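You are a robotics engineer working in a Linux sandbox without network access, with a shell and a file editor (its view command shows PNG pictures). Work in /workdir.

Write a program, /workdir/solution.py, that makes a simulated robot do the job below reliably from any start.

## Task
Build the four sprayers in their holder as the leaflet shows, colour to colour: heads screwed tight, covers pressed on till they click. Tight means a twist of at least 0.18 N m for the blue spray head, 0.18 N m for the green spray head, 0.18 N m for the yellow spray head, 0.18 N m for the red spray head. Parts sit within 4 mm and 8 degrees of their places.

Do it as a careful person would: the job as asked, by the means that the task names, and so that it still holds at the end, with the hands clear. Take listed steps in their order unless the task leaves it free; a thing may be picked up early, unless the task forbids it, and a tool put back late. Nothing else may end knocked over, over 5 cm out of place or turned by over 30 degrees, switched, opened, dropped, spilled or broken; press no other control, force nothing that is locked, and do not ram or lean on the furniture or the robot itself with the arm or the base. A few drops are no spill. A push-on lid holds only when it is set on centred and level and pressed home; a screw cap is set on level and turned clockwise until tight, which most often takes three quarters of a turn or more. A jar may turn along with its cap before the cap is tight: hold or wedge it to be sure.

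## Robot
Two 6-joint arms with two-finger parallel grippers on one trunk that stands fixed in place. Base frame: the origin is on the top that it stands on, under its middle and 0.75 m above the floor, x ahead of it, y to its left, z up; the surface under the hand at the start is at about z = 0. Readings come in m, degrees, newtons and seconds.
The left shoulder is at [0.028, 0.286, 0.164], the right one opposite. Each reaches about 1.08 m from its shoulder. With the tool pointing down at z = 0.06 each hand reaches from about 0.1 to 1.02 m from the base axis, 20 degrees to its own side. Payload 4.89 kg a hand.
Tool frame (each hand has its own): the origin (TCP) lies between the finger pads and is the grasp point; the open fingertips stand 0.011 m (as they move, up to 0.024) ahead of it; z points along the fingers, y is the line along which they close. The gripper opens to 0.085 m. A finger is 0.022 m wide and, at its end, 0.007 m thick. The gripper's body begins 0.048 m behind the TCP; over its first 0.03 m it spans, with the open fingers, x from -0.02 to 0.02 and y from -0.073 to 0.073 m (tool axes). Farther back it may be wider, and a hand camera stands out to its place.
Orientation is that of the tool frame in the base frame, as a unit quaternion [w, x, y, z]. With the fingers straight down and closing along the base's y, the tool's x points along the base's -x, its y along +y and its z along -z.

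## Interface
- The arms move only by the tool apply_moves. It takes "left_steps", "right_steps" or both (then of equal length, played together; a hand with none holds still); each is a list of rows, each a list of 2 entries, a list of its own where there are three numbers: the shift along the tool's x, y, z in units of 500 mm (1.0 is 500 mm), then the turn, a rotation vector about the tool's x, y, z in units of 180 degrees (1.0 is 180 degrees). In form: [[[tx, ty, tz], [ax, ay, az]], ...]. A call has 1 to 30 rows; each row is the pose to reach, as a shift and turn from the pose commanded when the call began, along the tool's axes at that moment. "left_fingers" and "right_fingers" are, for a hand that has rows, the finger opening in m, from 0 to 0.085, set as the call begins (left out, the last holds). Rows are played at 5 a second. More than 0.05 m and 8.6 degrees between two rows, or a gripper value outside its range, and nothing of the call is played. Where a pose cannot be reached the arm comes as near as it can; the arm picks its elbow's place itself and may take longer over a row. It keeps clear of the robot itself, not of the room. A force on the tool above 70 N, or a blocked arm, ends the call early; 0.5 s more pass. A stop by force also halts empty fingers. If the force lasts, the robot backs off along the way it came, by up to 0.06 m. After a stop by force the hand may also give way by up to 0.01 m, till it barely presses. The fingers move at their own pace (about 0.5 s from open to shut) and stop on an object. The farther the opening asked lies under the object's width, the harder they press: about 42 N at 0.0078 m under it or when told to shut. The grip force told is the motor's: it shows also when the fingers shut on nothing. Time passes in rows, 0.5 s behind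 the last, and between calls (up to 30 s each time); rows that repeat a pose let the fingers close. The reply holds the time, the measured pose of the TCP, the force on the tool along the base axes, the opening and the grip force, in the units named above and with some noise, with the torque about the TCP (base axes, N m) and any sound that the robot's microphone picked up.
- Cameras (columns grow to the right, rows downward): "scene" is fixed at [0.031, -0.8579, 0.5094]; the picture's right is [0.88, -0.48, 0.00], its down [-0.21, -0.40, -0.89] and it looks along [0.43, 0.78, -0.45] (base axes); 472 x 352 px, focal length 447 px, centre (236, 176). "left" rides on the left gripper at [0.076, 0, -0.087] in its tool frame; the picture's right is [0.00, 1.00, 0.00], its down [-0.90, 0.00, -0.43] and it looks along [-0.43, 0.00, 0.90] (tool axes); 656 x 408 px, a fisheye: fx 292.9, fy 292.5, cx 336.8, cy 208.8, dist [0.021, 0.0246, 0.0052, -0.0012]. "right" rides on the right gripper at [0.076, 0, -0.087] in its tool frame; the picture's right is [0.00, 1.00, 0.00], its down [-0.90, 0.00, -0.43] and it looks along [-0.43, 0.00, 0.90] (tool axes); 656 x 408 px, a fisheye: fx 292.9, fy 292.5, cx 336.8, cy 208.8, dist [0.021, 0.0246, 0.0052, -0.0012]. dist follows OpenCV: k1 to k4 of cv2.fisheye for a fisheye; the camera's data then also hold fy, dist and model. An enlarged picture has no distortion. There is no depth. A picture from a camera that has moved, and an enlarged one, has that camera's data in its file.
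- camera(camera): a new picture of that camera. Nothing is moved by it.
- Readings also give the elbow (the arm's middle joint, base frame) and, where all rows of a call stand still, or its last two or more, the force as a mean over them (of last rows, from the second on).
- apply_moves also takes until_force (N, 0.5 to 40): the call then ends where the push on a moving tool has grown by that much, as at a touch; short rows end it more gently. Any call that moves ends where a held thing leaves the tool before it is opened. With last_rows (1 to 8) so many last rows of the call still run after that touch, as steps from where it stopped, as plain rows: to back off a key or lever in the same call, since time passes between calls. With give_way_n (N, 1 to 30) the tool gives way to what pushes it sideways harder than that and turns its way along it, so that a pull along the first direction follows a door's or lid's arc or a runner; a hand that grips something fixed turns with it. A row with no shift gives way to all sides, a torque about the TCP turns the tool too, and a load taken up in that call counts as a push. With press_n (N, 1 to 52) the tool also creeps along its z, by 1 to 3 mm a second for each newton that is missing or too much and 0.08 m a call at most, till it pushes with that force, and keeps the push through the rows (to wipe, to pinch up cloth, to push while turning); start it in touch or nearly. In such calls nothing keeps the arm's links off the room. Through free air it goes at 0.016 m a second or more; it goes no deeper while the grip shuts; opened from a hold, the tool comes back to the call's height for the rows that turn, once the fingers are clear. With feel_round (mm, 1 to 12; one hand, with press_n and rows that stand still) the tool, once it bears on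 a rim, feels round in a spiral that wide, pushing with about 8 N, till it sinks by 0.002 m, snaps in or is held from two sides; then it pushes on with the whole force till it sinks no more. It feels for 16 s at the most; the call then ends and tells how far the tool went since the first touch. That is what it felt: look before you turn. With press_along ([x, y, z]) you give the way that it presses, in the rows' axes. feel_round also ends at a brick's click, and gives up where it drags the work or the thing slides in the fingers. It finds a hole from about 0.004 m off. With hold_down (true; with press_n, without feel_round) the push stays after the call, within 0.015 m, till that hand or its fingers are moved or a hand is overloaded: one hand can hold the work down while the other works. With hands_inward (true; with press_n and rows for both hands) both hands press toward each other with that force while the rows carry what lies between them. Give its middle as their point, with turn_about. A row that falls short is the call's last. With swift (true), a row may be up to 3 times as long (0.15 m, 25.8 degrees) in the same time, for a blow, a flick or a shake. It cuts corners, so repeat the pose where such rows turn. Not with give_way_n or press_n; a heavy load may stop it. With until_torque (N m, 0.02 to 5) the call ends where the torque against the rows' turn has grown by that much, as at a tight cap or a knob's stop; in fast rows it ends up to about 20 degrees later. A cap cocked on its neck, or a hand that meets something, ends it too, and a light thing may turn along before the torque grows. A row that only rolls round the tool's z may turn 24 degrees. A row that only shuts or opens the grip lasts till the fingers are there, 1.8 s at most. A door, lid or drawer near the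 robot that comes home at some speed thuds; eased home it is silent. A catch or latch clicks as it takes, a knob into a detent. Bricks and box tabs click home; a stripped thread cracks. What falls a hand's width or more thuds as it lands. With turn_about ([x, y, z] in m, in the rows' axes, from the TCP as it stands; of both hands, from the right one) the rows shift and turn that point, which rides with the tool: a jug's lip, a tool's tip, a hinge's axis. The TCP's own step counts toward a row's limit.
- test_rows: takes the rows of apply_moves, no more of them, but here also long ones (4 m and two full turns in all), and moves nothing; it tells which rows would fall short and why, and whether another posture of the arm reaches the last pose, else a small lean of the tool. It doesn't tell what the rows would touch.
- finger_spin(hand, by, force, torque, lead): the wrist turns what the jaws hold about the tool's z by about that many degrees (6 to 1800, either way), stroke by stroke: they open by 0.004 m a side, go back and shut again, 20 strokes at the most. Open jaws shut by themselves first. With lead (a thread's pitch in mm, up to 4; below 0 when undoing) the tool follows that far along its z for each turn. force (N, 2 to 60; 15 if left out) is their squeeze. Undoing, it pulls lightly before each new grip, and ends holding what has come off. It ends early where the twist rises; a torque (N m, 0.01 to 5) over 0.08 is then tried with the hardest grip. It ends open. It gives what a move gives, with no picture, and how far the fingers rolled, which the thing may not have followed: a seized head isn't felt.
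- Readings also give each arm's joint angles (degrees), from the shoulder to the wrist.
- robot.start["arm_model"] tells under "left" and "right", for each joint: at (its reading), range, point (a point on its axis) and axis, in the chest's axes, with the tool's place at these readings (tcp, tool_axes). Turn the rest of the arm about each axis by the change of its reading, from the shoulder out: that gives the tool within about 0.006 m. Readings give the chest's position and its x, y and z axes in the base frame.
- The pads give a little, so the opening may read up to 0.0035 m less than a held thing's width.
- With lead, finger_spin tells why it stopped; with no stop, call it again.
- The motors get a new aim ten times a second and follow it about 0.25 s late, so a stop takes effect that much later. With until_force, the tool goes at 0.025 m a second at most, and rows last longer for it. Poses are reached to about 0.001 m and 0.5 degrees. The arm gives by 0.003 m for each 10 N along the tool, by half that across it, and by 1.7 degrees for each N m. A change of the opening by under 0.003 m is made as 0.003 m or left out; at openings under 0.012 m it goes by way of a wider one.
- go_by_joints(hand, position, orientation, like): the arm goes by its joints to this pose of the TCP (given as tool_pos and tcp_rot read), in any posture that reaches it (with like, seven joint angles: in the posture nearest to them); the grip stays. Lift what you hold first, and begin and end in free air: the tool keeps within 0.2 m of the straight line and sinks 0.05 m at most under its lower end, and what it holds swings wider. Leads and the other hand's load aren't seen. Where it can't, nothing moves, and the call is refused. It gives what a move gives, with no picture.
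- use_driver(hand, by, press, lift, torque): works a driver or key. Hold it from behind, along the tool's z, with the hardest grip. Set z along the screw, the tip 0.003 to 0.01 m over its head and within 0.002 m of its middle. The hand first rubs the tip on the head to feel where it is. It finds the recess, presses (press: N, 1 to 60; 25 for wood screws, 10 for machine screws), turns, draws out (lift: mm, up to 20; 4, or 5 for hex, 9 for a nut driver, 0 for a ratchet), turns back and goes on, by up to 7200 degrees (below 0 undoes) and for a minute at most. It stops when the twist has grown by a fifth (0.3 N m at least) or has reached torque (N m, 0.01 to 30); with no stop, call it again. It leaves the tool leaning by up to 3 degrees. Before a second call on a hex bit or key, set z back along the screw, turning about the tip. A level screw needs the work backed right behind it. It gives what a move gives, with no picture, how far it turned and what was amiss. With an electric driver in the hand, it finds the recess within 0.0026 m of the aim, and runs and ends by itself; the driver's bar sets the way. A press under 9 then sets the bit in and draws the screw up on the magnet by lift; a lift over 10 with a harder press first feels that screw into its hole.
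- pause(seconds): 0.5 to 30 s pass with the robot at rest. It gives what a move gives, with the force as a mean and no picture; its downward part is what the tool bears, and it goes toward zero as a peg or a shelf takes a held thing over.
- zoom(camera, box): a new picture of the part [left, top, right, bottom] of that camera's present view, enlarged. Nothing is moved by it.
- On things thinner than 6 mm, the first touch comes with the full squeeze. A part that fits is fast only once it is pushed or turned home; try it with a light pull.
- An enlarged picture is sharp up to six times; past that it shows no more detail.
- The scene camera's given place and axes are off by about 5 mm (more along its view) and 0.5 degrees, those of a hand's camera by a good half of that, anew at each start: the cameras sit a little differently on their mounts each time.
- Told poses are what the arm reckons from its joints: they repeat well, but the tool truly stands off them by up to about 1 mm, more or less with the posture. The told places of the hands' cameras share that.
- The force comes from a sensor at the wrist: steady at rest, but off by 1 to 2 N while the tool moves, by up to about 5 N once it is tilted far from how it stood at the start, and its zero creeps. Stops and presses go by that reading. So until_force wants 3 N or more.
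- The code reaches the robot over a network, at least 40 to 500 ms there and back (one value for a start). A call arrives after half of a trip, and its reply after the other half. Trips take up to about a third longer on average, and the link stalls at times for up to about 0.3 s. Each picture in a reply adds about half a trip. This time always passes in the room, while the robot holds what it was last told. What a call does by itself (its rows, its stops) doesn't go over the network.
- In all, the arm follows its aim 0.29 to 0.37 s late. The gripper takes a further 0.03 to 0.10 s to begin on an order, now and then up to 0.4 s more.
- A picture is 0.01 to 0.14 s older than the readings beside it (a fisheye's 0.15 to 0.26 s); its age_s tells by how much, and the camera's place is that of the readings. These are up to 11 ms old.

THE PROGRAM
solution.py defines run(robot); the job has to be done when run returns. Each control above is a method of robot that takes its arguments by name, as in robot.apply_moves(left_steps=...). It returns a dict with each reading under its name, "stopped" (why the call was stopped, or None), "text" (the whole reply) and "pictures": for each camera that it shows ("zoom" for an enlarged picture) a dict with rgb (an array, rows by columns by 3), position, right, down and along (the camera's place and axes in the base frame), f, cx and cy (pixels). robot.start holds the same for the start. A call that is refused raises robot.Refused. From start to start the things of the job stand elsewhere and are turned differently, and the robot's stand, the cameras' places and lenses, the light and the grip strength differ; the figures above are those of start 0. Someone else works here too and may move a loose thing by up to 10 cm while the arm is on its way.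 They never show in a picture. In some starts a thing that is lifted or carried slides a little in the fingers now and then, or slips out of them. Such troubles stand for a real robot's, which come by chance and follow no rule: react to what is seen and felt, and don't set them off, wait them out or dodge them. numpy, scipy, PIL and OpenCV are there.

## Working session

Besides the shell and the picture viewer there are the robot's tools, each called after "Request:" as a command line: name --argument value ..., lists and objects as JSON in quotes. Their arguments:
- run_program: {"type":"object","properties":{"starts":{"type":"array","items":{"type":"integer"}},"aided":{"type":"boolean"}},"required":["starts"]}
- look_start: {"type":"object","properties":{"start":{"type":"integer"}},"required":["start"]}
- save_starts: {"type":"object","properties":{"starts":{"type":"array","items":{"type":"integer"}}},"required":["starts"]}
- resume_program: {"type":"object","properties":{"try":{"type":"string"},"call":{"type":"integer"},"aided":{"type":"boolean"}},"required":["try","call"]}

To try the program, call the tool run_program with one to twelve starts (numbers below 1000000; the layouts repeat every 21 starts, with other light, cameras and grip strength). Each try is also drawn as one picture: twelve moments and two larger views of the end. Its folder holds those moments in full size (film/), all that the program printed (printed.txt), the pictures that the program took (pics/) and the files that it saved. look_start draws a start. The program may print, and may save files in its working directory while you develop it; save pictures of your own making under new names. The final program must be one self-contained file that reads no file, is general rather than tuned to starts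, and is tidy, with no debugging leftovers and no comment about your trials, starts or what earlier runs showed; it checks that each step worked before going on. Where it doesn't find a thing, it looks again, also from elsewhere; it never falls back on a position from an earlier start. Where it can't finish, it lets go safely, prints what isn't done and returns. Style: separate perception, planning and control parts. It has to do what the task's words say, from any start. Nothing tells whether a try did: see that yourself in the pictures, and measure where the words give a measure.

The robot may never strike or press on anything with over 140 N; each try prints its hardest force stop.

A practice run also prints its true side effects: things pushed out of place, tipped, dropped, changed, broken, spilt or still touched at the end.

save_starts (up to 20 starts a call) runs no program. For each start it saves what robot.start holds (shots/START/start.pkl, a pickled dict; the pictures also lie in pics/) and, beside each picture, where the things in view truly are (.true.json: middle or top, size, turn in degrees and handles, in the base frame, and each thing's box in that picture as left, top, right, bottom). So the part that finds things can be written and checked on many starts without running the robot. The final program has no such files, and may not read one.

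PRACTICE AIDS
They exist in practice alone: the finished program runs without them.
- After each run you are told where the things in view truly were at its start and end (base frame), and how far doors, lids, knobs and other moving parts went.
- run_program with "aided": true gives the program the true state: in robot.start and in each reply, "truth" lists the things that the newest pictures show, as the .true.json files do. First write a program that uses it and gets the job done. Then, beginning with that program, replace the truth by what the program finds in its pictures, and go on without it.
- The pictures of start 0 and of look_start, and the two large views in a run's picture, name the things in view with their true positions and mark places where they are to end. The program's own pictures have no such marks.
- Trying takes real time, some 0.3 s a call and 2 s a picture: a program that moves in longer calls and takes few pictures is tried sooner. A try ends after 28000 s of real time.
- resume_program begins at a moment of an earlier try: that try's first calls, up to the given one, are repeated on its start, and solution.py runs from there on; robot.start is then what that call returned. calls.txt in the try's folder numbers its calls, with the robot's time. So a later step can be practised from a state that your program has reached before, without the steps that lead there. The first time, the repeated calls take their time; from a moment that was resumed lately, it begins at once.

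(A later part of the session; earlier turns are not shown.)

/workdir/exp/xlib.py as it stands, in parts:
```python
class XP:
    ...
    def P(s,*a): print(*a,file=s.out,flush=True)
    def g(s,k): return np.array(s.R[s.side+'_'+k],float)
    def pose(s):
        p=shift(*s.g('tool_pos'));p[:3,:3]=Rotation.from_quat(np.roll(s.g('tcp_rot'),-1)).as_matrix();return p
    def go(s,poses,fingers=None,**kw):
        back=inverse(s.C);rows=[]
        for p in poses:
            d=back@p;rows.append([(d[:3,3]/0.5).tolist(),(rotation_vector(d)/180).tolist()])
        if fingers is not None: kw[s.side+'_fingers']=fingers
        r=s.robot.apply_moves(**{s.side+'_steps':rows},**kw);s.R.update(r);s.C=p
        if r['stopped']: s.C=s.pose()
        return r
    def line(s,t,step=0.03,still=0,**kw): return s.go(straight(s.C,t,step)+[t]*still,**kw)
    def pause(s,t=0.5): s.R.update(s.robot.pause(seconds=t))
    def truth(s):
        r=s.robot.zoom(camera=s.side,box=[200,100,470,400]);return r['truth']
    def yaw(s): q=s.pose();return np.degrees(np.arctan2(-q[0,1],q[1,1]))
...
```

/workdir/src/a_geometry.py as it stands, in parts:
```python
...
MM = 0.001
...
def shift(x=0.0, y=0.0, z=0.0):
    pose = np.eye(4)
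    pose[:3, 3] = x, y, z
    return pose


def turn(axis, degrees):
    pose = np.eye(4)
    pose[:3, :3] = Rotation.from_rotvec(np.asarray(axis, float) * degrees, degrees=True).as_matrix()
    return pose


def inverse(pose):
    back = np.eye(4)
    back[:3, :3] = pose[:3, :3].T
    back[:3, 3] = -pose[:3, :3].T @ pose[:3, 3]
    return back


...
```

Request:
resume_program --try "026_start9" --call 258

```text
start 9: the program ran to its end; ended at 811 s after 137 calls; force stops 0; side effects: sp head red is still touched; picture: runs/027_start9/film.png
truly, at the start (base frame, m): blue label bottle middle [0.267, -0.061, 0.073], turned 42.0 degrees; blue neck ring middle [0.258, -0.156, 0.006], turned 124.0 degrees; dip tube middle [0.267, -0.38, 0.083], turned -90.0 degrees; green label bottle middle [0.422, 0.07, 0.073], turned -21.0 degrees; green neck ring middle [0.467, -0.206, 0.006], turned -163.0 degrees; dip tube middle [0.336, -0.38, 0.083], turned -90.0 degrees; yellow label bottle middle [0.431, -0.538, 0.073], turned -96.0 degrees; yellow neck ring middle [0.221, -0.256, 0.006], turned -150.0 degrees; dip tube middle [0.403, -0.38, 0.083], turned -90.0 degrees; red label bottle middle [0.431, -0.05, 0.073], turned -103.0 degrees; red neck ring middle [0.47, -0.445, 0.006], turned 94.0 degrees; dip tube middle [0.472, -0.38, 0.083], turned -90.0 degrees; blue spray head middle [0.394, 0.178, 0.029], turned 86.0 degrees; blue pump cover middle [0.095, 0.177, 0.008], turned 130.0 degrees; green spray head middle [0.295, 0.234, 0.037], turned -56.0 degrees; green pump cover middle [0.38, 0.336, 0.008], turned 110.0 degrees
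truly, at the end (base frame, m): blue label bottle middle [0.345, 0.095, 0.079], turned 90.0 degrees; blue neck ring middle [0.345, 0.094, 0.128], turned 168.0 degrees; green label bottle middle [0.345, -0.016, 0.079], turned -90.0 degrees; green neck ring middle [0.344, -0.016, 0.128], turned -127.0 degrees; dip tube middle [0.345, -0.015, 0.091], turned -69.0 degrees; yellow label bottle middle [0.344, -0.124, 0.079], turned -90.0 degrees; yellow neck ring middle [0.345, -0.125, 0.128], turned -128.0 degrees; dip tube middle [0.344, -0.125, 0.091], turned -48.0 degrees; red label bottle middle [0.345, -0.235, 0.078], turned -92.0 degrees; red neck ring middle [0.345, -0.236, 0.126], turned 45.0 degrees; dip tube middle [0.344, 0.095, 0.091], turned -34.0 degrees; blue spray head middle [0.394, 0.178, 0.029], turned 86.0 degrees; blue pump cover middle [0.095, 0.177, 0.008], turned 130.0 degrees; green spray head middle [0.295, 0.234, 0.037], turned -56.0 degrees; green pump cover middle [0.38, 0.336, 0.008], turned 110.0 degrees; yellow spray head middle [0.531, 0.269, 0.029], turned 13.0 degrees
```

```bash
cd /workdir && cut -c1-130 runs/027_start9/x.txt
```

```text
start [ 343.5 -235.3  192.7] yaw -38.1 F [  -0.7    0.6    0.5] T [ -0.03  -0.07   0.03] w 24.8  
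no preload [ 343.6 -235.3  192.5] yaw -38.3 F [  -0.6    0.3    1.4] T [ -0.05  -0.15   0.19] w 24.8  
no preload [ 343.6 -235.2  192.5] yaw -39.2 F [  -0.7    0.5    0.1] T [  0.01  -0.10   0.21] w 24.8  
no preload [ 343.7 -235.2  192.6] yaw -39.5 F [  -1.2    0.8    3.6] T [  0.07  -0.05   0.38] w 24.8  
no preload [ 343.7 -235.1  192.6] yaw -40.2 F [  -1.0    0.0    2.5] T [  0.00  -0.20   0.48] w 24.8  
no preload [ 343.7 -235.1  192.6] yaw -41.0 F [  -0.3    0.3    2.9] T [  0.00  -0.07   0.44] w 24.8  
no preload [ 343.8 -235.0  192.6] yaw -41.8 F [  -0.6    0.1    0.1] T [ -0.04  -0.11   0.51] w 24.8  
preload [ 343.9 -235.1  192.5] yaw -42.7 F [  -0.9    0.1    1.7] T [ -0.07  -0.14   0.54] w 24.8  
preload [ 343.9 -235.1  192.5] yaw -43.5 F [  -1.1    0.3    3.4] T [ -0.02  -0.20   0.37] w 24.8  
preload [ 344.0 -234.9  192.0] yaw -44.9 F [  -1.8    0.5    3.9] T [  0.05  -0.18   0.06] w 24.8  
preload [ 344.0 -234.9  192.0] yaw -45.9 F [  -1.1    1.2    4.4] T [ -0.03  -0.09   0.07] w 24.8  
preload [ 344.0 -235.0  191.9] yaw -46.7 F [  -0.8    1.1    4.0] T [ -0.03  -0.07   0.09] w 24.8  
preload [ 344.0 -235.0  191.9] yaw -47.2 F [  -1.2    0.8    4.7] T [  0.03  -0.14   0.06] w 24.8  
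no preload [ 344.0 -234.9  191.9] yaw -48.1 F [  -1.1    0.3    3.1] T [  0.03  -0.15   0.07] w 24.8  
no preload [ 344.0 -234.9  191.9] yaw -49.0 F [  -0.8    0.2    3.1] T [  0.06  -0.10   0.07] w 24.8  
no preload [ 344.0 -234.9  191.9] yaw -49.5 F [  -1.0    0.1    3.0] T [  0.04  -0.16   0.06] w 24.8  
no preload [ 344.0 -234.8  191.9] yaw -50.7 F [  -1.3    0.2    2.8] T [  0.01  -0.20   0.06] w 24.8  
no preload [ 344.0 -234.8  191.9] yaw -51.2 F [  -1.1    0.3    2.8] T [ -0.02  -0.17   0.05] w 24.8  
no preload [ 344.0 -234.8  191.9] yaw -52.1 F [  -0.9    0.4    2.8] T [ -0.01  -0.12   0.06] w 24.8  
pull [ 344.0 -234.7  192.1] yaw -53.0 F [  -0.7    0.1    0.8] T [  0.01  -0.11   0.15] w 24.8  
pull [ 344.1 -234.7  192.5] yaw -53.2 F [  -0.8    0.1    1.3] T [ -0.06  -0.16   0.40] w 24.8  
pull [ 343.9 -234.7  192.3] yaw -53.6 F [  -1.1   -0.1   -0.3] T [  0.00  -0.14   0.69] w 24.8  
pull [ 344.0 -234.7  192.3] yaw -54.1 F [  -1.2    0.1    0.1] T [ -0.05  -0.13   0.70] w 24.8  
pull [ 344.1 -234.7  192.3] yaw -54.9 F [  -0.7    0.0    0.1] T [ -0.02  -0.08   0.80] w 24.8  
pull [ 344.1 -234.6  192.3] yaw -55.7 F [  -1.0    0.3   -0.6] T [ -0.05  -0.12   0.84] w 24.8  
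preload [ 344.2 -234.9  192.2] yaw -56.6 F [  -0.7    0.2    4.2] T [  0.02  -0.07   0.74] w 24.8  
preload [ 344.3 -235.0  192.1] yaw -57.4 F [  -0.3    0.6    5.3] T [ -0.04  -0.05   0.65] w 25.2  
preload [ 344.3 -235.1  191.9] yaw -58.4 F [  -0.7    0.5    4.5] T [  0.02   0.00   0.58] w 25.2  
preload [ 344.3 -235.1  191.4] yaw -60.0 F [  -1.0    0.9    4.8] T [ -0.05  -0.11   0.05] w 25.2  
preload [ 344.6 -235.0  191.3] yaw -61.1 F [  -0.2    1.4    7.9] T [  0.08  -0.19   0.05] w 24.8  
preload [ 344.0 -235.5  191.4] yaw -61.6 F [   0.6   -0.1    6.7] T [ -0.09  -0.13   0.05] w 24.8  
paused [ 344.0 -235.4  191.3] yaw -61.6 F [   0.5   -0.1    6.3] T [ -0.06  -0.17   0.06] w 24.8  
preload [ 344.4 -234.7  191.2] yaw -62.7 F [   0.2   -0.5    5.7] T [ -0.05  -0.29   0.06] w 24.8  
preload [ 344.3 -234.7  191.2] yaw -63.5 F [  -0.7   -0.3    6.3] T [  0.06  -0.10   0.07] w 24.8  
preload [ 344.3 -234.7  191.2] yaw -64.0 F [  -0.5    0.7    6.4] T [ -0.04  -0.08   0.06] w 24.8  
preload [ 344.3 -234.8  191.2] yaw -65.0 F [  -0.6   -0.2    5.0] T [ -0.03  -0.20   0.06] w 24.8  
preload 2 [ 344.3 -234.8  191.1] yaw -67.2 F [  -1.1    0.6    7.1] T [  0.11  -0.08   0.06] w 24.8  
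preload 2 [ 344.3 -234.8  191.1] yaw -69.2 F [  -0.6    1.2    7.6] T [  0.01  -0.01   0.05] w 24.8  
preload 2 [ 344.3 -234.8  191.1] yaw -70.9 F [  -0.4    0.4    6.3] T [  0.01  -0.09   0.06] w 24.8  
preload 2 [ 344.3 -234.8  191.0] yaw -72.9 F [  -1.1    0.7    7.0] T [  0.08  -0.09   0.05] w 24.8  
preload 2 [ 344.3 -234.8  191.0] yaw -74.9 F [  -1.0    1.0    7.2] T [  0.00  -0.11   0.05] w 24.8  
preload 2 [ 344.4 -234.8  191.0] yaw -77.0 F [  -1.0    1.0    7.2] T [  0.03  -0.09   0.06] w 24.8  
preload 2 [ 344.4 -234.8  190.9] yaw -79.0 F [  -0.7    0.4    6.3] T [  0.01  -0.07   0.07] w 24.8  
preload 2 [ 344.4 -234.8  190.9] yaw -81.0 F [  -0.9    0.8    7.2] T [  0.00  -0.10   0.05] w 24.8  
preload 2 [ 344.5 -235.1  190.9] yaw -83.1 F [  -0.6    0.8    6.5] T [  0.05  -0.01   0.06] w 24.8  
preload 2 [ 344.5 -235.1  190.9] yaw -85.1 F [  -1.1    1.0    7.4] T [  0.08  -0.05   0.07] w 24.8  
preload 2 [ 344.6 -235.0  191.0] yaw -86.9 F [  -0.9    1.3    7.4] T [  0.03  -0.03   0.08] w 24.8  
preload 2 [ 344.3 -234.9  191.0] yaw -88.9 F [  -0.5    0.4    5.1] T [  0.08  -0.14   0.06] w 24.8  
fine [ 344.4 -234.8  191.0] yaw -89.8 F [  -0.3    0.1    5.2] T [  0.09  -0.06   0.06] w 24.8  
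fine [ 344.4 -234.8  191.0] yaw -90.3 F [  -0.1   -0.1    4.3] T [  0.04  -0.04   0.06] w 24.8  
fine [ 344.5 -234.7  190.9] yaw -91.5 F [  -0.4    0.8    5.4] T [  0.03  -0.01   0.05] w 24.8  
fine [ 344.1 -235.1  191.0] yaw -92.4 F [   0.5    0.8    4.5] T [  0.02  -0.17   0.07] w 24.8  
fine [ 344.4 -235.0  191.0] yaw -92.9 F [  -0.7    0.8    5.4] T [  0.06  -0.04   0.04] w 24.8  
fine [ 344.5 -234.9  190.9] yaw -93.9 F [  -0.6    0.5    5.1] T [  0.08  -0.06   0.04] w 24.8  
fine [ 344.5 -234.8  190.9] yaw -94.5 F [  -0.4    0.5    4.8] T [  0.03  -0.04   0.05] w 24.8  
fine [ 344.5 -234.8  190.9] yaw -95.4 F [   0.1    0.8    4.7] T [ -0.07   0.04   0.04] w 24.8  
fine [ 344.2 -235.2  190.9] yaw -96.2 F [   0.0    0.3    4.6] T [ -0.23  -0.07   0.07] w 24.8  
fine [ 344.3 -235.1  190.9] yaw -96.8 F [  -0.5    0.6    4.6] T [  0.02  -0.07   0.07] w 24.8  
fine [ 344.4 -235.0  190.9] yaw -97.8 F [  -0.6    1.2    4.3] T [ -0.08  -0.09   0.07] w 24.8  
fine [ 344.4 -235.0  190.9] yaw -98.9 F [  -0.1    1.1    5.2] T [ -0.03  -0.03   0.08] w 24.8  
fine [ 344.5 -234.9  190.8] yaw -99.4 F [  -0.5    0.8    5.4] T [  0.00  -0.07   0.07] w 24.8  
fine [ 344.5 -234.8  190.8] yaw -100.1 F [  -0.3    0.2    4.7] T [  0.04  -0.03   0.08] w 24.8  
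fine [ 344.1 -234.8  190.8] yaw -100.7 F [   0.3    0.5    5.3] T [ -0.01  -0.10   0.08] w 24.8  
fine [ 344.4 -235.1  190.8] yaw -101.8 F [  -0.2    0.0    4.5] T [ -0.16  -0.06   0.07] w 24.8  
fine [ 344.5 -235.1  190.8] yaw -102.7 F [  -0.4    1.0    4.7] T [ -0.03  -0.04   0.06] w 24.8  
fine [ 344.5 -235.0  190.8] yaw -103.2 F [  -0.3    0.7    4.3] T [  0.03  -0.03   0.07] w 24.8  
fine [ 344.6 -234.9  190.7] yaw -104.2 F [  -0.4    0.9    4.3] T [ -0.01  -0.05   0.05] w 24.8  
fine [ 344.1 -234.9  190.8] yaw -104.8 F [   0.4    0.7    4.6] T [  0.02  -0.11   0.06] w 24.8  
fine [ 344.4 -234.8  190.7] yaw -105.7 F [  -0.1    0.6    5.0] T [ -0.01  -0.02   0.04] w 24.8  
fine [ 344.5 -234.7  190.7] yaw -106.8 F [  -0.1    0.7    5.0] T [ -0.06  -0.03   0.06] w 24.8  
fine [ 344.5 -234.7  190.7] yaw -107.2 F [  -0.4    0.5    5.2] T [ -0.05  -0.08   0.05] w 24.8  
fine [ 343.9 -235.3  190.8] yaw -108.2 F [   1.0   -0.3    5.0] T [ -0.13  -0.11   0.08] w 24.8  
fine [ 343.9 -235.0  190.7] yaw -109.0 F [   1.2    0.4    4.8] T [  0.01  -0.11   0.08] w 24.8  
fine [ 344.3 -234.9  190.6] yaw -109.6 F [   0.1    0.6    5.6] T [  0.01  -0.03   0.06] w 24.8  
fine [ 344.4 -234.9  190.6] yaw -110.8 F [  -0.1    0.2    5.2] T [  0.05  -0.01   0.07] w 24.8  
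fine [ 344.4 -234.8  190.6] yaw -111.3 F [  -0.4    0.0    4.8] T [  0.03  -0.08   0.08] w 24.8  
fine [ 343.9 -234.8  190.6] yaw -112.0 F [   1.0    0.0    5.3] T [  0.06  -0.13   0.08] w 24.8  
fine [ 344.6 -235.0  190.6] yaw -112.8 F [   0.8   -0.4    4.6] T [ -0.08  -0.19   0.08] w 24.8  
fine [ 344.4 -234.9  190.6] yaw -113.9 F [   0.2    0.1    4.8] T [  0.05  -0.08   0.09] w 24.8  
fine [ 344.5 -234.8  190.5] yaw -114.4 F [  -0.6    0.4    5.0] T [  0.04  -0.06   0.07] w 24.8  
fine [ 344.1 -234.8  190.5] yaw -115.6 F [  -0.2    0.3    4.9] T [  0.04  -0.11   0.09] w 24.8  
fine [ 344.5 -234.7  190.4] yaw -116.0 F [  -0.5    0.5    5.2] T [  0.01  -0.08   0.08] w 24.8  
fine [ 344.5 -234.6  190.4] yaw -117.1 F [  -0.4    0.8    5.1] T [ -0.07  -0.08   0.08] w 24.8  
fine [ 344.3 -234.9  190.4] yaw -117.7 F [   0.8    0.3    6.2] T [  0.11  -0.09   0.06] w 24.8  
fine [ 344.8 -234.9  190.5] yaw -118.7 F [   0.5    0.6    5.4] T [  0.08  -0.19   0.07] w 24.8  
fine [ 344.3 -234.8  190.5] yaw -119.1 F [   0.8    0.3    4.8] T [  0.04  -0.11   0.09] w 24.8  
fine [ 344.4 -234.8  190.5] yaw -120.0 F [  -0.1    0.1    5.1] T [  0.08  -0.05   0.09] w 24.8  
fine [ 344.5 -234.8  190.4] yaw -121.0 F [  -0.2    0.0    4.3] T [  0.06  -0.03   0.09] w 24.8  
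fine [ 344.1 -234.7  190.4] yaw -121.6 F [   0.6   -0.3    4.9] T [  0.09  -0.19   0.09] w 24.8  
fine [ 344.7 -234.6  190.4] yaw -122.4 F [   0.7    0.5    4.6] T [  0.03  -0.20   0.13] w 24.8  
fine [ 344.3 -234.6  190.4] yaw -123.4 F [   1.4   -0.1    4.7] T [  0.07  -0.08   0.11] w 24.8  
fine [ 344.4 -235.0  190.4] yaw -123.9 F [   0.7    0.9    6.2] T [  0.01  -0.06   0.13] w 24.8  
fine [ 344.5 -235.0  190.4] yaw -125.1 F [  -0.5    0.4    5.0] T [  0.05  -0.07   0.11] w 24.8  
fine [ 344.6 -234.9  190.4] yaw -125.5 F [  -0.3    0.9    4.8] T [ -0.01  -0.05   0.11] w 24.8  
fine [ 344.2 -234.9  190.4] yaw -126.4 F [   1.0    0.9    5.1] T [ -0.03  -0.13   0.14] w 24.8  
fine [ 344.8 -234.8  190.4] yaw -127.2 F [   0.2    0.5    5.1] T [  0.05  -0.28   0.16] w 24.8  
fine [ 344.3 -234.7  190.4] yaw -128.0 F [   1.3    0.9    5.0] T [ -0.05  -0.08   0.18] w 24.8  
fine [ 344.5 -234.7  190.4] yaw -128.9 F [  -0.4    0.3    5.4] T [  0.01  -0.07   0.17] w 24.8  
fine [ 344.6 -234.7  190.4] yaw -129.8 F [  -0.1    0.4    5.7] T [ -0.02  -0.02   0.18] w 24.8  
fine [ 344.2 -234.7  190.4] yaw -130.2 F [   0.7    0.5    5.5] T [ -0.03  -0.16   0.14] w 24.8  
fine [ 344.5 -235.0  190.4] yaw -131.0 F [   0.5    1.1    6.8] T [  0.05  -0.13   0.25] w 24.8  
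fine [ 344.6 -235.0  190.3] yaw -132.2 F [   0.0    1.2    5.1] T [ -0.06  -0.05   0.15] w 24.8  
fine [ 344.2 -234.9  190.3] yaw -132.5 F [   0.8    0.6    5.0] T [  0.00  -0.19   0.15] w 24.8  
fine [ 344.4 -234.8  190.3] yaw -133.6 F [   0.7    0.3    4.9] T [  0.04  -0.17   0.14] w 24.8  
fine [ 344.6 -234.8  190.3] yaw -134.5 F [   0.0    0.3    4.9] T [  0.02   0.00   0.18] w 24.8  
fine [ 344.2 -234.7  190.3] yaw -135.2 F [   1.1    0.0    5.0] T [  0.04  -0.11   0.21] w 24.8  
fine [ 344.8 -234.7  190.3] yaw -136.0 F [   0.6    0.4    5.1] T [  0.01  -0.20   0.24] w 24.8  
fine [ 344.4 -234.6  190.3] yaw -136.6 F [   1.3   -0.1    4.9] T [  0.09  -0.08   0.25] w 24.8  
fine [ 344.4 -234.9  190.3] yaw -137.4 F [   0.6    0.6    6.5] T [  0.07  -0.12   0.26] w 24.8  
fine [ 344.9 -234.9  190.3] yaw -138.3 F [   0.2    0.8    4.4] T [  0.04  -0.25   0.25] w 24.8  
fine [ 344.5 -234.9  190.3] yaw -139.0 F [   0.8    0.6    4.3] T [ -0.01  -0.14   0.28] w 24.8  
fine [ 344.7 -234.9  190.3] yaw -139.8 F [   0.1    0.1    4.8] T [  0.06   0.00   0.30] w 24.8  
fine [ 344.4 -234.8  190.3] yaw -140.3 F [   1.4    0.5    4.7] T [ -0.01  -0.08   0.27] w 24.8  
fine [ 344.6 -234.7  190.3] yaw -141.2 F [   1.0    0.7    4.9] T [  0.01  -0.08   0.36] w 24.8  
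fine [ 344.2 -234.8  190.3] yaw -141.9 F [   0.9    0.0    5.2] T [  0.02  -0.15   0.26] w 24.8  
fine [ 344.5 -234.7  190.3] yaw -142.8 F [   0.7    0.7    5.5] T [ -0.07  -0.18   0.37] w 24.8  
fine [ 344.5 -235.0  190.4] yaw -143.5 F [   1.2    0.7    5.2] T [ -0.01  -0.10   0.43] w 24.8  
fine [ 344.6 -234.9  190.3] yaw -144.4 F [   0.8    0.6    4.2] T [  0.03  -0.11   0.44] w 24.8  
fine [ 344.5 -234.9  190.3] yaw -145.0 F [   1.4    0.5    4.8] T [  0.00  -0.07   0.42] w 24.8  
fine [ 344.6 -234.8  190.3] yaw -145.8 F [   1.2    0.6    5.0] T [  0.03  -0.09   0.41] w 24.8  
fine [ 344.7 -234.8  190.3] yaw -146.8 F [  -0.2    0.4    5.1] T [ -0.01  -0.04   0.45] w 24.8  
fine [ 344.5 -234.8  190.3] yaw -147.4 F [   1.3    0.1    5.1] T [  0.04  -0.10   0.34] w 24.8  
fine [ 344.7 -234.8  190.3] yaw -148.4 F [   0.6    0.5    5.3] T [  0.01   0.07   0.44] w 24.8  
fine [ 344.4 -234.8  190.2] yaw -149.0 F [   1.4    0.1    5.0] T [  0.03  -0.10   0.36] w 24.8  
fine [ 344.7 -234.8  190.3] yaw -149.8 F [   0.2    0.6    6.7] T [ -0.03   0.02   0.56] w 24.8  
fine [ 344.5 -234.8  190.2] yaw -150.6 F [   1.5    0.2    5.1] T [  0.03  -0.06   0.35] w 24.8  
fine [ 344.8 -234.8  190.2] yaw -151.4 F [  -0.3    0.0    4.2] T [  0.04  -0.06   0.52] w 24.8  
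fine [ 344.5 -234.8  190.2] yaw -152.3 F [   1.2   -0.1    4.5] T [  0.05  -0.09   0.49] w 24.8  
fine [ 344.6 -234.6  190.3] yaw -152.8 F [   0.3   -0.4    7.4] T [ -0.10  -0.19   0.53] w 24.8  
fine [ 344.4 -234.9  190.2] yaw -153.7 F [   0.7   -0.8    4.2] T [ -0.13  -0.22   0.51] w 24.8  
fine [ 345.1 -234.9  190.2] yaw -154.5 F [   0.5    0.0    6.0] T [  0.15  -0.16   0.55] w 24.8  
fine [ 344.7 -234.9  190.1] yaw -155.5 F [   1.2    0.3    4.6] T [  0.02  -0.09   0.50] w 24.8  
fine [ 344.4 -234.9  190.2] yaw -156.3 F [   1.5    0.1    4.9] T [  0.02  -0.07   0.56] w 24.8  
fine [ 344.7 -234.8  190.2] yaw -156.8 F [   1.0    0.7    5.0] T [  0.01  -0.12   0.52] w 24.8  
fine [ 344.4 -234.8  190.2] yaw -157.5 F [   1.1    0.2    5.1] T [ -0.01  -0.13   0.53] w 24.8  
fine [ 344.7 -234.8  190.2] yaw -158.3 F [   0.8    0.4    4.9] T [  0.03  -0.10   0.68] w 24.8  
fine [ 344.4 -234.8  190.2] yaw -159.0 F [   1.1    0.0    4.9] T [  0.02  -0.12   0.57] w 24.8  
fine [ 344.6 -234.6  190.2] yaw -159.9 F [   0.9   -0.9    6.9] T [ -0.07  -0.12   0.72] w 24.8  
```

```bash
cd /workdir && cat > exp/ylib.py <<'E'
class SX(XP):
    def __init__(s,robot,side,ax):
        XP.__init__(s,robot,side);s.ax=shift(*ax);s.tot=0.0;s.y=s.yaw()
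    def rot(s,a,p): return s.ax@turn(Z,-a)@inverse(s.ax)@p
    def lev(s,pre): return shift(z=s.pose()[2,3]-pre*MM-s.C[2,3])@s.C
    def note(s,tag,r=None,count=True,exp=0):
        d=(s.y-s.yaw()-exp+180)%360-180+exp;s.y=s.yaw()
        if count: s.tot+=d
        s.P('%-10s %6.1f z %.1f Fz %4.1f Tz %5.2f w %.1f'%(tag,s.tot,s.g('tool_pos')[2]*1000,s.g('force')[2],s.g('ft_torque')[2],s.g('gripper_width')*1000),((r or {}).get('stopped') or '')[:60],(r or {}).get('heard',''))
    def wind(s,a,step,pre,tag,still=0,first=0,**kw):
        b=s.C if pre is None else s.lev(pre);n=max(int(np.ceil(abs(a)/step-1e-6)),1)
        rows=[b]*first+[shift(z=-t*6*MM/630)@s.rot(t,b) for t in np.linspace(0,a,n+1)[1:]]
        s.note(tag,s.go(rows+rows[-1:]*still,**kw),exp=a)
    def regrip(s):
        low=s.lev(0);s.go([low]);s.go([low],0.044);high=shift(z=0.036)@low
        s.go([high]+[s.rot(-a,high) for a in np.linspace(0,90,13)]);s.go([s.rot(-a,high) for a in np.linspace(90,180,13)])
        s.line(s.rot(-180,low),0.0045);s.go([s.C],0.0);s.note('regrip',count=False)
    def room(s): return 168-s.g('joint angles')[6]*(1 if s.side=='right' else -1)
E
cat > exp/y2.py <<'E'
def run(robot):
    x=SX(robot,'left',(0.3443,-0.2354,0));x.note('start')
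    x.wind(0,1,3,'press',still=2)
    for k in range(7): x.wind(30,8,None,'turn')
    x.regrip()
    for k in range(5): x.wind(0.8,1,0,'no press')
    for k in range(4): x.wind(0.8,1,3,'press 3')
    for k in range(6): x.wind(28,8,3,'turn')
    x.regrip()
    x.wind(0,1,3,'press',still=2)
    for k in range(3): x.wind(0.8,1,None,'fine')
    for k in range(6): x.wind(28,8,3,'turn')
    x.regrip()
    x.wind(0,1,3,'press',still=2)
    for k in range(3): x.wind(0.8,1,None,'fine')
    for k in range(70):
        x.wind(3,3,3,'end')
        if x.g('ft_torque')[2]>1.6 or x.room()<5 or x.R.get('heard'): break
    for k in range(12): x.wind(-2,3,3,'back')
E
cat src/a_geometry.py exp/xlib.py exp/ylib.py exp/y2.py > solution.py
```

```text
(no output)
```

Request:
resume_program --try "026_start9" --call 235

```text
start 9: the program ran to its end; ended at 766 s after 136 calls; force stops 0; side effects: sp head red is still touched; picture: runs/028_start9/film.png
truly, at the start (base frame, m): blue label bottle middle [0.267, -0.061, 0.073], turned 42.0 degrees; blue neck ring middle [0.258, -0.156, 0.006], turned 124.0 degrees; dip tube middle [0.267, -0.38, 0.083], turned -90.0 degrees; green label bottle middle [0.422, 0.07, 0.073], turned -21.0 degrees; green neck ring middle [0.467, -0.206, 0.006], turned -163.0 degrees; dip tube middle [0.336, -0.38, 0.083], turned -90.0 degrees; yellow label bottle middle [0.431, -0.538, 0.073], turned -96.0 degrees; yellow neck ring middle [0.221, -0.256, 0.006], turned -150.0 degrees; dip tube middle [0.403, -0.38, 0.083], turned -90.0 degrees; red label bottle middle [0.431, -0.05, 0.073], turned -103.0 degrees; red neck ring middle [0.47, -0.445, 0.006], turned 94.0 degrees; dip tube middle [0.472, -0.38, 0.083], turned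 -90.0 degrees; blue spray head middle [0.394, 0.178, 0.029], turned 86.0 degrees; blue pump cover middle [0.095, 0.177, 0.008], turned 130.0 degrees; green spray head middle [0.295, 0.234, 0.037], turned -56.0 degrees; green pump cover middle [0.38, 0.336, 0.008], turned 110.0 degrees
truly, at the end (base frame, m): blue label bottle middle [0.345, 0.095, 0.079], turned 90.0 degrees; blue neck ring middle [0.345, 0.094, 0.128], turned 168.0 degrees; green label bottle middle [0.345, -0.016, 0.079], turned -90.0 degrees; green neck ring middle [0.344, -0.016, 0.128], turned -127.0 degrees; dip tube middle [0.345, -0.015, 0.091], turned -69.0 degrees; yellow label bottle middle [0.344, -0.124, 0.079], turned -90.0 degrees; yellow neck ring middle [0.345, -0.125, 0.128], turned -128.0 degrees; dip tube middle [0.344, -0.125, 0.091], turned -48.0 degrees; red label bottle middle [0.345, -0.235, 0.078], turned -88.0 degrees; red neck ring middle [0.345, -0.236, 0.126], turned 49.0 degrees; dip tube middle [0.344, 0.095, 0.091], turned -34.0 degrees; blue spray head middle [0.394, 0.178, 0.029], turned 86.0 degrees; blue pump cover middle [0.095, 0.177, 0.008], turned 130.0 degrees; green spray head middle [0.295, 0.234, 0.037], turned -56.0 degrees; green pump cover middle [0.38, 0.336, 0.008], turned 110.0 degrees; yellow spray head middle [0.531, 0.269, 0.029], turned 13.0 degrees
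```

```bash
cd /workdir && cut -c1-110 runs/028_start9/x.txt
```

```text
start         0.0 z 196.8 Fz  0.8 Tz  0.03 w 24.8  
press         0.0 z 196.8 Fz  6.1 Tz  0.04 w 24.8  
turn         29.8 z 196.5 Fz  5.9 Tz  0.06 w 24.8  
turn         59.6 z 196.3 Fz  5.6 Tz  0.05 w 24.8  
turn         89.6 z 195.7 Fz  5.5 Tz  0.05 w 24.8  
turn        119.6 z 195.5 Fz  5.5 Tz  0.04 w 24.8  
turn        149.6 z 195.2 Fz  5.7 Tz  0.06 w 24.8  
turn        179.7 z 194.9 Fz  5.9 Tz  0.04 w 24.8  
turn        209.6 z 194.7 Fz  5.8 Tz  0.04 w 24.8  
regrip      209.6 z 194.8 Fz -0.1 Tz  0.02 w 24.8  
no press    210.4 z 194.8 Fz -0.3 Tz  0.05 w 24.8  
no press    211.0 z 194.8 Fz -0.1 Tz  0.04 w 24.8  
no press    212.1 z 194.7 Fz  0.1 Tz  0.05 w 24.8  
no press    212.8 z 194.7 Fz  0.0 Tz  0.04 w 24.8  
no press    213.6 z 194.7 Fz -0.2 Tz  0.05 w 24.8  
press 3     214.2 z 194.6 Fz  5.8 Tz  0.06 w 24.8  
press 3     215.1 z 194.6 Fz  6.3 Tz  0.06 w 24.8  
press 3     216.1 z 194.6 Fz  6.2 Tz  0.06 w 24.8  
press 3     216.5 z 194.6 Fz  6.6 Tz  0.08 w 24.8  
turn        244.5 z 194.5 Fz  9.0 Tz  0.04 w 24.8  
turn        272.7 z 194.4 Fz  5.2 Tz  0.07 w 24.8  
turn        300.5 z 194.0 Fz  5.7 Tz  0.05 w 24.8  
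turn        328.8 z 193.8 Fz  5.9 Tz  0.06 w 24.8  
turn        356.8 z 193.5 Fz  5.7 Tz  0.05 w 24.8  
turn        384.8 z 193.2 Fz  7.4 Tz  0.04 w 24.8  
regrip      384.8 z 193.4 Fz  0.5 Tz  0.03 w 24.8  
press       384.8 z 193.3 Fz  6.3 Tz  0.03 w 24.8  
fine        385.2 z 193.3 Fz  5.9 Tz  0.04 w 24.8  
fine        386.2 z 193.2 Fz  6.2 Tz  0.07 w 24.8  
fine        387.1 z 193.3 Fz  5.7 Tz  0.02 w 24.8  
turn        414.7 z 193.0 Fz  5.9 Tz  0.06 w 24.8  
turn        443.1 z 192.8 Fz  6.7 Tz  0.07 w 24.8  
turn        471.1 z 192.6 Fz  5.7 Tz  0.05 w 24.8  
turn        498.9 z 192.4 Fz  6.3 Tz  0.06 w 24.8  
turn        527.2 z 192.2 Fz  6.1 Tz  0.05 w 24.8  
turn        555.0 z 191.9 Fz  6.7 Tz  0.06 w 24.8  
regrip      555.0 z 192.0 Fz  0.5 Tz  0.02 w 24.8  
press       555.0 z 191.7 Fz  6.3 Tz  0.03 w 24.8  
fine        555.8 z 191.7 Fz  6.2 Tz  0.06 w 24.8  
fine        556.7 z 191.7 Fz  6.6 Tz  0.07 w 24.8  
fine        557.5 z 191.7 Fz  4.6 Tz  0.06 w 24.8  
end         560.5 z 191.6 Fz  6.8 Tz  0.07 w 24.8  
end         563.4 z 191.5 Fz  6.6 Tz  0.06 w 24.8  
end         566.2 z 191.5 Fz  6.5 Tz  0.06 w 24.8  
end         569.5 z 191.4 Fz  6.3 Tz  0.05 w 24.8  
end         572.3 z 191.4 Fz  5.4 Tz  0.06 w 24.8  
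end         575.5 z 191.4 Fz  7.0 Tz  0.07 w 24.8  
end         578.4 z 191.3 Fz  5.4 Tz  0.07 w 24.8  
end         581.3 z 191.3 Fz  6.2 Tz  0.05 w 24.8  
end         584.3 z 191.2 Fz  5.7 Tz  0.05 w 24.8  
end         587.4 z 191.2 Fz  6.9 Tz  0.07 w 24.8  
end         590.4 z 191.4 Fz  7.1 Tz  0.07 w 24.8  
end         593.3 z 191.4 Fz  5.1 Tz  0.08 w 24.8  
end         596.5 z 191.3 Fz  6.6 Tz  0.07 w 24.8  
end         599.2 z 191.3 Fz  6.5 Tz  0.05 w 24.8  
end         602.3 z 191.2 Fz  6.4 Tz  0.06 w 24.8  
end         605.3 z 191.2 Fz  6.5 Tz  0.05 w 24.8  
end         608.6 z 191.1 Fz  5.5 Tz  0.05 w 24.8  
end         611.5 z 191.1 Fz  5.6 Tz  0.07 w 24.8  
end         614.2 z 191.0 Fz  5.2 Tz  0.06 w 24.8  
end         617.3 z 191.0 Fz  6.1 Tz  0.06 w 24.8  
end         620.6 z 191.0 Fz  5.6 Tz  0.08 w 24.8  
end         623.3 z 190.9 Fz  5.4 Tz  0.08 w 24.8  
end         626.4 z 190.5 Fz  6.0 Tz  0.09 w 24.8  
end         629.1 z 190.6 Fz  5.9 Tz  0.06 w 24.8  
end         632.3 z 190.5 Fz  6.0 Tz  0.06 w 24.8  
end         635.4 z 190.4 Fz  5.9 Tz  0.08 w 24.8  
end         638.5 z 190.4 Fz  5.7 Tz  0.07 w 24.8  
end         641.4 z 190.4 Fz  5.5 Tz  0.06 w 24.8  
end         644.5 z 190.5 Fz  5.7 Tz  0.06 w 24.8  
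end         647.3 z 190.4 Fz  5.5 Tz  0.06 w 24.8  
end         650.1 z 190.3 Fz  5.4 Tz  0.07 w 24.8  
end         653.3 z 190.3 Fz  6.7 Tz  0.05 w 24.8  
end         656.3 z 190.2 Fz  6.5 Tz  0.06 w 24.8  
end         659.5 z 190.2 Fz  5.2 Tz  0.06 w 24.8  
end         662.3 z 190.2 Fz  6.2 Tz  0.07 w 24.8  
end         665.2 z 190.1 Fz  5.7 Tz  0.06 w 24.8  
end         668.3 z 190.0 Fz  5.8 Tz  0.07 w 24.8  
end         671.4 z 190.1 Fz  6.1 Tz  0.07 w 24.8  
end         674.5 z 190.0 Fz  6.1 Tz  0.07 w 24.8  
end         677.4 z 190.0 Fz  5.9 Tz  0.09 w 24.8  
end         680.4 z 190.0 Fz  5.6 Tz  0.09 w 24.8  
end         683.4 z 190.0 Fz  6.1 Tz  0.11 w 24.8  
end         686.4 z 190.0 Fz  5.9 Tz  0.18 w 24.8  
end         689.4 z 190.0 Fz  6.0 Tz  0.14 w 24.8  
end         692.1 z 190.0 Fz  5.5 Tz  0.26 w 24.8  
end         695.0 z 190.0 Fz  5.6 Tz  0.27 w 24.8  
end         697.7 z 190.0 Fz  5.8 Tz  0.40 w 24.8  
end         700.5 z 189.9 Fz  5.2 Tz  0.48 w 24.8  
end         703.7 z 190.0 Fz  6.2 Tz  0.53 w 24.8  
end         706.2 z 190.0 Fz  5.4 Tz  0.64 w 24.8  
end         709.0 z 190.0 Fz  5.9 Tz  0.71 w 24.8  
end         712.3 z 189.9 Fz  5.7 Tz  0.74 w 24.8  
end         714.8 z 189.9 Fz  5.2 Tz  0.80 w 24.8  
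end         717.7 z 189.9 Fz  6.2 Tz  1.00 w 25.2  
end         720.5 z 189.9 Fz  5.8 Tz  0.98 w 25.2  
end         723.2 z 189.9 Fz  6.0 Tz  1.15 w 25.2  
end         726.4 z 189.8 Fz  6.2 Tz  1.18 w 25.6  
end         729.0 z 189.7 Fz  5.8 Tz  1.28 w 26.0  
end         732.2 z 189.6 Fz  6.2 Tz  1.21 w 26.8  
end         735.1 z 189.6 Fz  5.3 Tz  1.25 w 27.2  
end         738.1 z 189.5 Fz  6.3 Tz  1.36 w 27.6  
end         740.8 z 189.3 Fz  6.0 Tz  1.39 w 28.0  
end         744.0 z 189.1 Fz  6.3 Tz  1.39 w 28.8  
end         746.8 z 189.0 Fz  6.4 Tz  1.53 w 29.2  
end         749.5 z 188.9 Fz  7.2 Tz  1.48 w 29.6  
end         752.4 z 188.6 Fz  6.1 Tz  1.49 w 30.0  
end         755.5 z 188.5 Fz  6.2 Tz  1.56 w 30.8  
end         758.5 z 188.4 Fz  6.3 Tz  1.57 w 31.2  
end         761.4 z 188.3 Fz  5.9 Tz  1.70 w 31.6  
back        761.2 z 188.3 Fz  5.7 Tz  0.80 w 31.2  
back        759.2 z 188.3 Fz  6.3 Tz  0.78 w 30.4  
back        757.5 z 188.2 Fz  5.6 Tz  0.73 w 29.6  
back        755.4 z 188.1 Fz  6.7 Tz  0.71 w 28.4  
back        753.5 z 188.0 Fz  6.0 Tz  0.67 w 27.6  
back        751.4 z 187.9 Fz  6.7 Tz  0.58 w 26.8  
back        750.1 z 187.9 Fz  5.9 Tz  0.27 w 26.4  
back        748.2 z 188.0 Fz  6.8 Tz  0.23 w 25.6  
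back        746.8 z 187.9 Fz  5.9 Tz  0.02 w 25.2  
back        744.7 z 187.9 Fz  6.5 Tz  0.00 w 24.8  
back        743.0 z 188.1 Fz  6.3 Tz -0.06 w 24.8  
back        741.3 z 188.1 Fz  6.6 Tz -0.19 w 24.8  
```

```bash
cd /workdir && wc -l runs/028_start9/calls.txt && sed -n '1,3p;340,352p' runs/028_start9/calls.txt | cut -c1-150; grep -n "" runs/028_start9/x.txt | sed -n '85,92p'
```

```text
371 runs/028_start9/calls.txt
1 1.8 s apply_moves
2 3.7 s apply_moves
3 7.6 s apply_moves
340 726.4 s apply_moves
341 727.6 s apply_moves
342 728.8 s apply_moves
343 730.1 s apply_moves
344 731.4 s apply_moves
345 732.7 s apply_moves
346 734.0 s apply_moves
347 735.3 s apply_moves
348 736.6 s apply_moves
349 737.9 s apply_moves
350 739.1 s apply_moves
351 740.4 s apply_moves
352 741.6 s apply_moves
85:end         689.4 z 190.0 Fz  6.0 Tz  0.14 w 24.8  
86:end         692.1 z 190.0 Fz  5.5 Tz  0.26 w 24.8  
87:end         695.0 z 190.0 Fz  5.6 Tz  0.27 w 24.8  
88:end         697.7 z 190.0 Fz  5.8 Tz  0.40 w 24.8  
89:end         700.5 z 189.9 Fz  5.2 Tz  0.48 w 24.8  
90:end         703.7 z 190.0 Fz  6.2 Tz  0.53 w 24.8  
91:end         706.2 z 190.0 Fz  5.4 Tz  0.64 w 24.8  
92:end         709.0 z 190.0 Fz  5.9 Tz  0.71 w 24.8  
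```

```bash
cd /workdir && N=$(wc -l < runs/028_start9/x.txt); echo $((371-N+88)); cat > exp/y3.py <<'E'
def run(robot):
    x=SX(robot,'left',(0.3443,-0.2354,0));x.tot=697.7;x.note('start')
    x.C=shift(z=-0.003)@x.C if False else x.C
    x.note('still',x.go([x.C]))
    def tr():
        t=x.truth();x.P([(a['name'],np.round(a['centre'],4).tolist(),a['yaw']) for a in t if abs(a['centre'][1]+0.235)<0.02 and abs(a['centre'][0]-0.345)<0.02])
    tr()
    for k in range(3): x.wind(0.8,1,0,'same')
    for k in range(3): x.wind(0,1,-1,'less')
    for k in range(3): x.wind(0.5,1,0,'same')
    tr()
    for k in range(8): x.wind(0,1,1.5,'more')
    for k in range(8): x.wind(1,1,0,'same')
    tr()
    for k in range(8): x.wind(3,3,0,'on')
    tr()
    x.go([x.C],0.044);x.note('open');x.line(shift(z=0.04)@x.C);tr()
E
cat src/a_geometry.py exp/xlib.py exp/ylib.py exp/y3.py > solution.py
```

```text
337
```

```bash
cd /workdir && cat > exp/y3.py <<'E'
def run(robot):
    x=SX(robot,'left',(0.3443,-0.2354,0));x.tot=697.7;x.note('start')
    def tr():
        t=x.truth();x.P([(a['name'],np.round(a['centre'],4).tolist(),a['yaw']) for a in t if abs(a['centre'][1]+0.235)<0.02 and abs(a['centre'][0]-0.345)<0.02])
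    tr()
    for k in range(3): x.wind(0.8,1,0,'3mm')
    for k in range(2): x.wind(0,1,-3,'0mm')
    for k in range(3): x.wind(0.5,1,-3,'0mm')
    tr()
    for k in range(2): x.wind(0,1,5,'8mm')
    for k in range(8): x.wind(1,1,5,'8mm')
    tr()
    for k in range(6): x.wind(3,3,5,'8mm')
    tr()
    x.wind(0,1,-3,'0mm');x.go([x.C],0.044);x.note('open');x.line(shift(z=0.04)@x.C);tr()
E
cat src/a_geometry.py exp/xlib.py exp/ylib.py exp/y3.py > solution.py
```

```text
(no output)
```

Request:
resume_program --try "028_start9" --call 337 --aided true

```text
start 9: the program ran to its end; ended at 761 s after 32 calls; force stops 0; side effects: none; picture: runs/029_start9/film.png
truly, at the start (base frame, m): blue label bottle middle [0.267, -0.061, 0.073], turned 42.0 degrees; blue neck ring middle [0.258, -0.156, 0.006], turned 124.0 degrees; dip tube middle [0.267, -0.38, 0.083], turned -90.0 degrees; green label bottle middle [0.422, 0.07, 0.073], turned -21.0 degrees; green neck ring middle [0.467, -0.206, 0.006], turned -163.0 degrees; dip tube middle [0.336, -0.38, 0.083], turned -90.0 degrees; yellow label bottle middle [0.431, -0.538, 0.073], turned -96.0 degrees; yellow neck ring middle [0.221, -0.256, 0.006], turned -150.0 degrees; dip tube middle [0.403, -0.38, 0.083], turned -90.0 degrees; red label bottle middle [0.431, -0.05, 0.073], turned -103.0 degrees; red neck ring middle [0.47, -0.445, 0.006], turned 94.0 degrees; dip tube middle [0.472, -0.38, 0.083], turned -90.0 degrees; blue spray head middle [0.394, 0.178, 0.029], turned 86.0 degrees; blue pump cover middle [0.095, 0.177, 0.008], turned 130.0 degrees; green spray head middle [0.295, 0.234, 0.037], turned -56.0 degrees; green pump cover middle [0.38, 0.336, 0.008], turned 110.0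 degrees
truly, at the end (base frame, m): blue label bottle middle [0.345, 0.095, 0.079], turned 90.0 degrees; blue neck ring middle [0.345, 0.094, 0.128], turned 168.0 degrees; dip tube middle [0.345, -0.235, 0.091], turned -97.0 degrees; green label bottle middle [0.345, -0.016, 0.079], turned -90.0 degrees; green neck ring middle [0.344, -0.016, 0.128], turned -127.0 degrees; dip tube middle [0.345, -0.015, 0.091], turned -69.0 degrees; yellow label bottle middle [0.344, -0.124, 0.079], turned -90.0 degrees; yellow neck ring middle [0.345, -0.125, 0.128], turned -128.0 degrees; dip tube middle [0.344, -0.125, 0.091], turned -48.0 degrees; red label bottle middle [0.345, -0.235, 0.079], turned -91.0 degrees; red neck ring middle [0.345, -0.235, 0.128], turned 45.0 degrees; dip tube middle [0.344, 0.095, 0.091], turned -34.0 degrees; blue spray head middle [0.394, 0.178, 0.029], turned 86.0 degrees; blue pump cover middle [0.095, 0.177, 0.008], turned 130.0 degrees; green spray head middle [0.295, 0.234, 0.037], turned -56.0 degrees; green pump cover middle [0.38, 0.336, 0.008], turned 110.0 degrees
```

```bash
cd /workdir && cut -c1-330 runs/029_start9/x.txt
```

```text
start       697.7 z 190.1 Fz  5.8 Tz  0.40 w 24.8  
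[('dip tube', [0.345, -0.235, 0.089], -94.0), ('red label bottle', [0.345, -0.235, 0.078], -92.0), ('red neck ring', [0.344, -0.235, 0.126], 45.0)]
3mm         698.6 z 190.1 Fz  6.0 Tz  0.30 w 24.8  
3mm         699.3 z 190.0 Fz  6.0 Tz  0.35 w 24.8  
3mm         700.1 z 190.0 Fz  6.7 Tz  0.30 w 24.8  
0mm         700.2 z 190.8 Fz  2.5 Tz  0.24 w 24.8  
0mm         700.2 z 191.2 Fz  1.6 Tz  0.24 w 24.8  
0mm         700.4 z 191.3 Fz  1.9 Tz  0.48 w 24.8  
0mm         700.7 z 191.6 Fz  0.7 Tz  0.75 w 24.8  
0mm         700.9 z 192.1 Fz  0.6 Tz  0.81 w 24.8  
[('dip tube', [0.344, -0.235, 0.091], -95.0), ('red label bottle', [0.345, -0.235, 0.079], -92.0), ('red neck ring', [0.344, -0.235, 0.128], 44.0)]
8mm         701.1 z 190.1 Fz 12.3 Tz  0.64 w 24.8  
8mm         702.1 z 189.4 Fz 14.9 Tz  0.06 w 24.8  
8mm         703.3 z 189.4 Fz 16.9 Tz  0.07 w 24.8  
8mm         704.4 z 189.3 Fz 15.7 Tz  0.05 w 24.8  
8mm         705.3 z 189.3 Fz 15.5 Tz  0.07 w 24.8  
8mm         706.3 z 189.2 Fz 15.9 Tz  0.07 w 24.8  
8mm         707.4 z 189.2 Fz 14.9 Tz  0.07 w 24.8  
8mm         708.4 z 189.2 Fz 17.3 Tz  0.08 w 24.8  
8mm         709.5 z 189.3 Fz 16.9 Tz  0.07 w 24.8  
8mm         710.4 z 189.2 Fz 17.1 Tz  0.05 w 24.8  
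[('dip tube', [0.344, -0.235, 0.088], -96.0), ('red label bottle', [0.345, -0.236, 0.078], -91.0), ('red neck ring', [0.344, -0.236, 0.125], 45.0)]
8mm         713.4 z 189.1 Fz 13.4 Tz  0.09 w 24.8  
8mm         716.5 z 189.0 Fz 15.6 Tz  0.05 w 24.8  
8mm         719.2 z 189.0 Fz 16.0 Tz  0.06 w 24.8  
8mm         722.5 z 189.0 Fz 19.0 Tz  0.06 w 24.8  
8mm         725.2 z 189.2 Fz 15.2 Tz  0.07 w 24.8  
8mm         728.5 z 188.9 Fz 16.9 Tz  0.07 w 24.8  
[('dip tube', [0.344, -0.235, 0.088], -97.0), ('red label bottle', [0.345, -0.235, 0.077], -91.0), ('red neck ring', [0.344, -0.236, 0.125], 45.0)]
0mm         728.5 z 190.2 Fz  2.9 Tz  0.06 w 24.8  
open        728.4 z 190.8 Fz -0.6 Tz  0.03 w 44.0  
[('dip tube', [0.345, -0.235, 0.091], -97.0), ('red label bottle', [0.345, -0.235, 0.079], -91.0), ('red neck ring', [0.345, -0.235, 0.128], 45.0)]
```

```bash
cd /workdir && cat > exp/y4.py <<'E'
def run(robot):
    x=SX(robot,'left',(0.3443,-0.2354,0));x.tot=697.7;x.note('start')
    def tr():
        t=x.truth();x.P([(a['name'],np.round(a['centre'],4).tolist(),a['yaw']) for a in t if abs(a['centre'][1]+0.235)<0.02 and abs(a['centre'][0]-0.345)<0.02])
    x.wind(0,1,-3,'0mm');x.C=x.pose()
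    x.regrip();tr()
    def check():
        x.regrip() if x.room()<20 else None
        x.wind(0,1,0,'0mm');x.go([x.lev(0)],0.044);x.note('open');x.pause(3);x.note('pause',x.R);tr();x.go([x.C],0.0)
        for k in range(4): x.wind(0.5,1,0.5,'check')
        x.wind(-1.5,1,0.5,'relax')
    check()
    for pre in 6,9,12,15,18:
        x.wind(0,1,pre,'press',still=1)
        for k in range(12):
            if x.room()<12: x.regrip();x.wind(0,1,pre,'press',still=1)
            x.wind(8,8,pre,'%dmm'%pre)
            if x.g('ft_torque')[2]>0.35: break
        check()
    for k in range(6): x.wind(-1,1,0.5,'undo')
    x.wind(4,1,0.5,'relax')
    x.line(shift(z=0.012)@x.lev(0),0.003);x.note('lift');tr();x.line(shift(z=-0.012)@x.C,0.003)
    x.go([x.C],0.044);x.note('open');x.line(shift(z=0.04)@x.C);tr()
E
cat src/a_geometry.py exp/xlib.py exp/ylib.py exp/y4.py > solution.py
```

```text
(no output)
```

Request:
resume_program --try "028_start9" --call 337 --aided true

```text
start 9: the program ran to its end; ended at 880 s after 103 calls; force stops 0; side effects: none; picture: runs/030_start9/film.png
truly, at the start (base frame, m): blue label bottle middle [0.267, -0.061, 0.073], turned 42.0 degrees; blue neck ring middle [0.258, -0.156, 0.006], turned 124.0 degrees; dip tube middle [0.267, -0.38, 0.083], turned -90.0 degrees; green label bottle middle [0.422, 0.07, 0.073], turned -21.0 degrees; green neck ring middle [0.467, -0.206, 0.006], turned -163.0 degrees; dip tube middle [0.336, -0.38, 0.083], turned -90.0 degrees; yellow label bottle middle [0.431, -0.538, 0.073], turned -96.0 degrees; yellow neck ring middle [0.221, -0.256, 0.006], turned -150.0 degrees; dip tube middle [0.403, -0.38, 0.083], turned -90.0 degrees; red label bottle middle [0.431, -0.05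, 0.073], turned -103.0 degrees; red neck ring middle [0.47, -0.445, 0.006], turned 94.0 degrees; dip tube middle [0.472, -0.38, 0.083], turned -90.0 degrees; blue spray head middle [0.394, 0.178, 0.029], turned 86.0 degrees; blue pump cover middle [0.095, 0.177, 0.008], turned 130.0 degrees; green spray head middle [0.295, 0.234, 0.037], turned -56.0 degrees; green pump cover middle [0.38, 0.336, 0.008], turned 110.0 degrees
truly, at the end (base frame, m): blue label bottle middle [0.345, 0.095, 0.079], turned 90.0 degrees; blue neck ring middle [0.345, 0.094, 0.128], turned 168.0 degrees; dip tube middle [0.345, -0.235, 0.091], turned -97.0 degrees; green label bottle middle [0.345, -0.016, 0.079], turned -90.0 degrees; green neck ring middle [0.344, -0.016, 0.128], turned -127.0 degrees; dip tube middle [0.345, -0.015, 0.091], turned -69.0 degrees; yellow label bottle middle [0.344, -0.124, 0.079], turned -90.0 degrees; yellow neck ring middle [0.345, -0.125, 0.128], turned -128.0 degrees; dip tube middle [0.344, -0.125, 0.091], turned -48.0 degrees; red label bottle middle [0.345, -0.235, 0.079], turned -92.0 degrees; red neck ring middle [0.346, -0.236, 0.128], turned 44.0 degrees; dip tube middle [0.344, 0.095, 0.091], turned -34.0 degrees; blue spray head middle [0.394, 0.178, 0.029], turned 86.0 degrees; blue pump cover middle [0.095, 0.177, 0.008], turned 130.0 degrees; green spray head middle [0.295, 0.234, 0.037], turned -56.0 degrees; green pump cover middle [0.38, 0.336, 0.008], turned 110.0 degrees
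```

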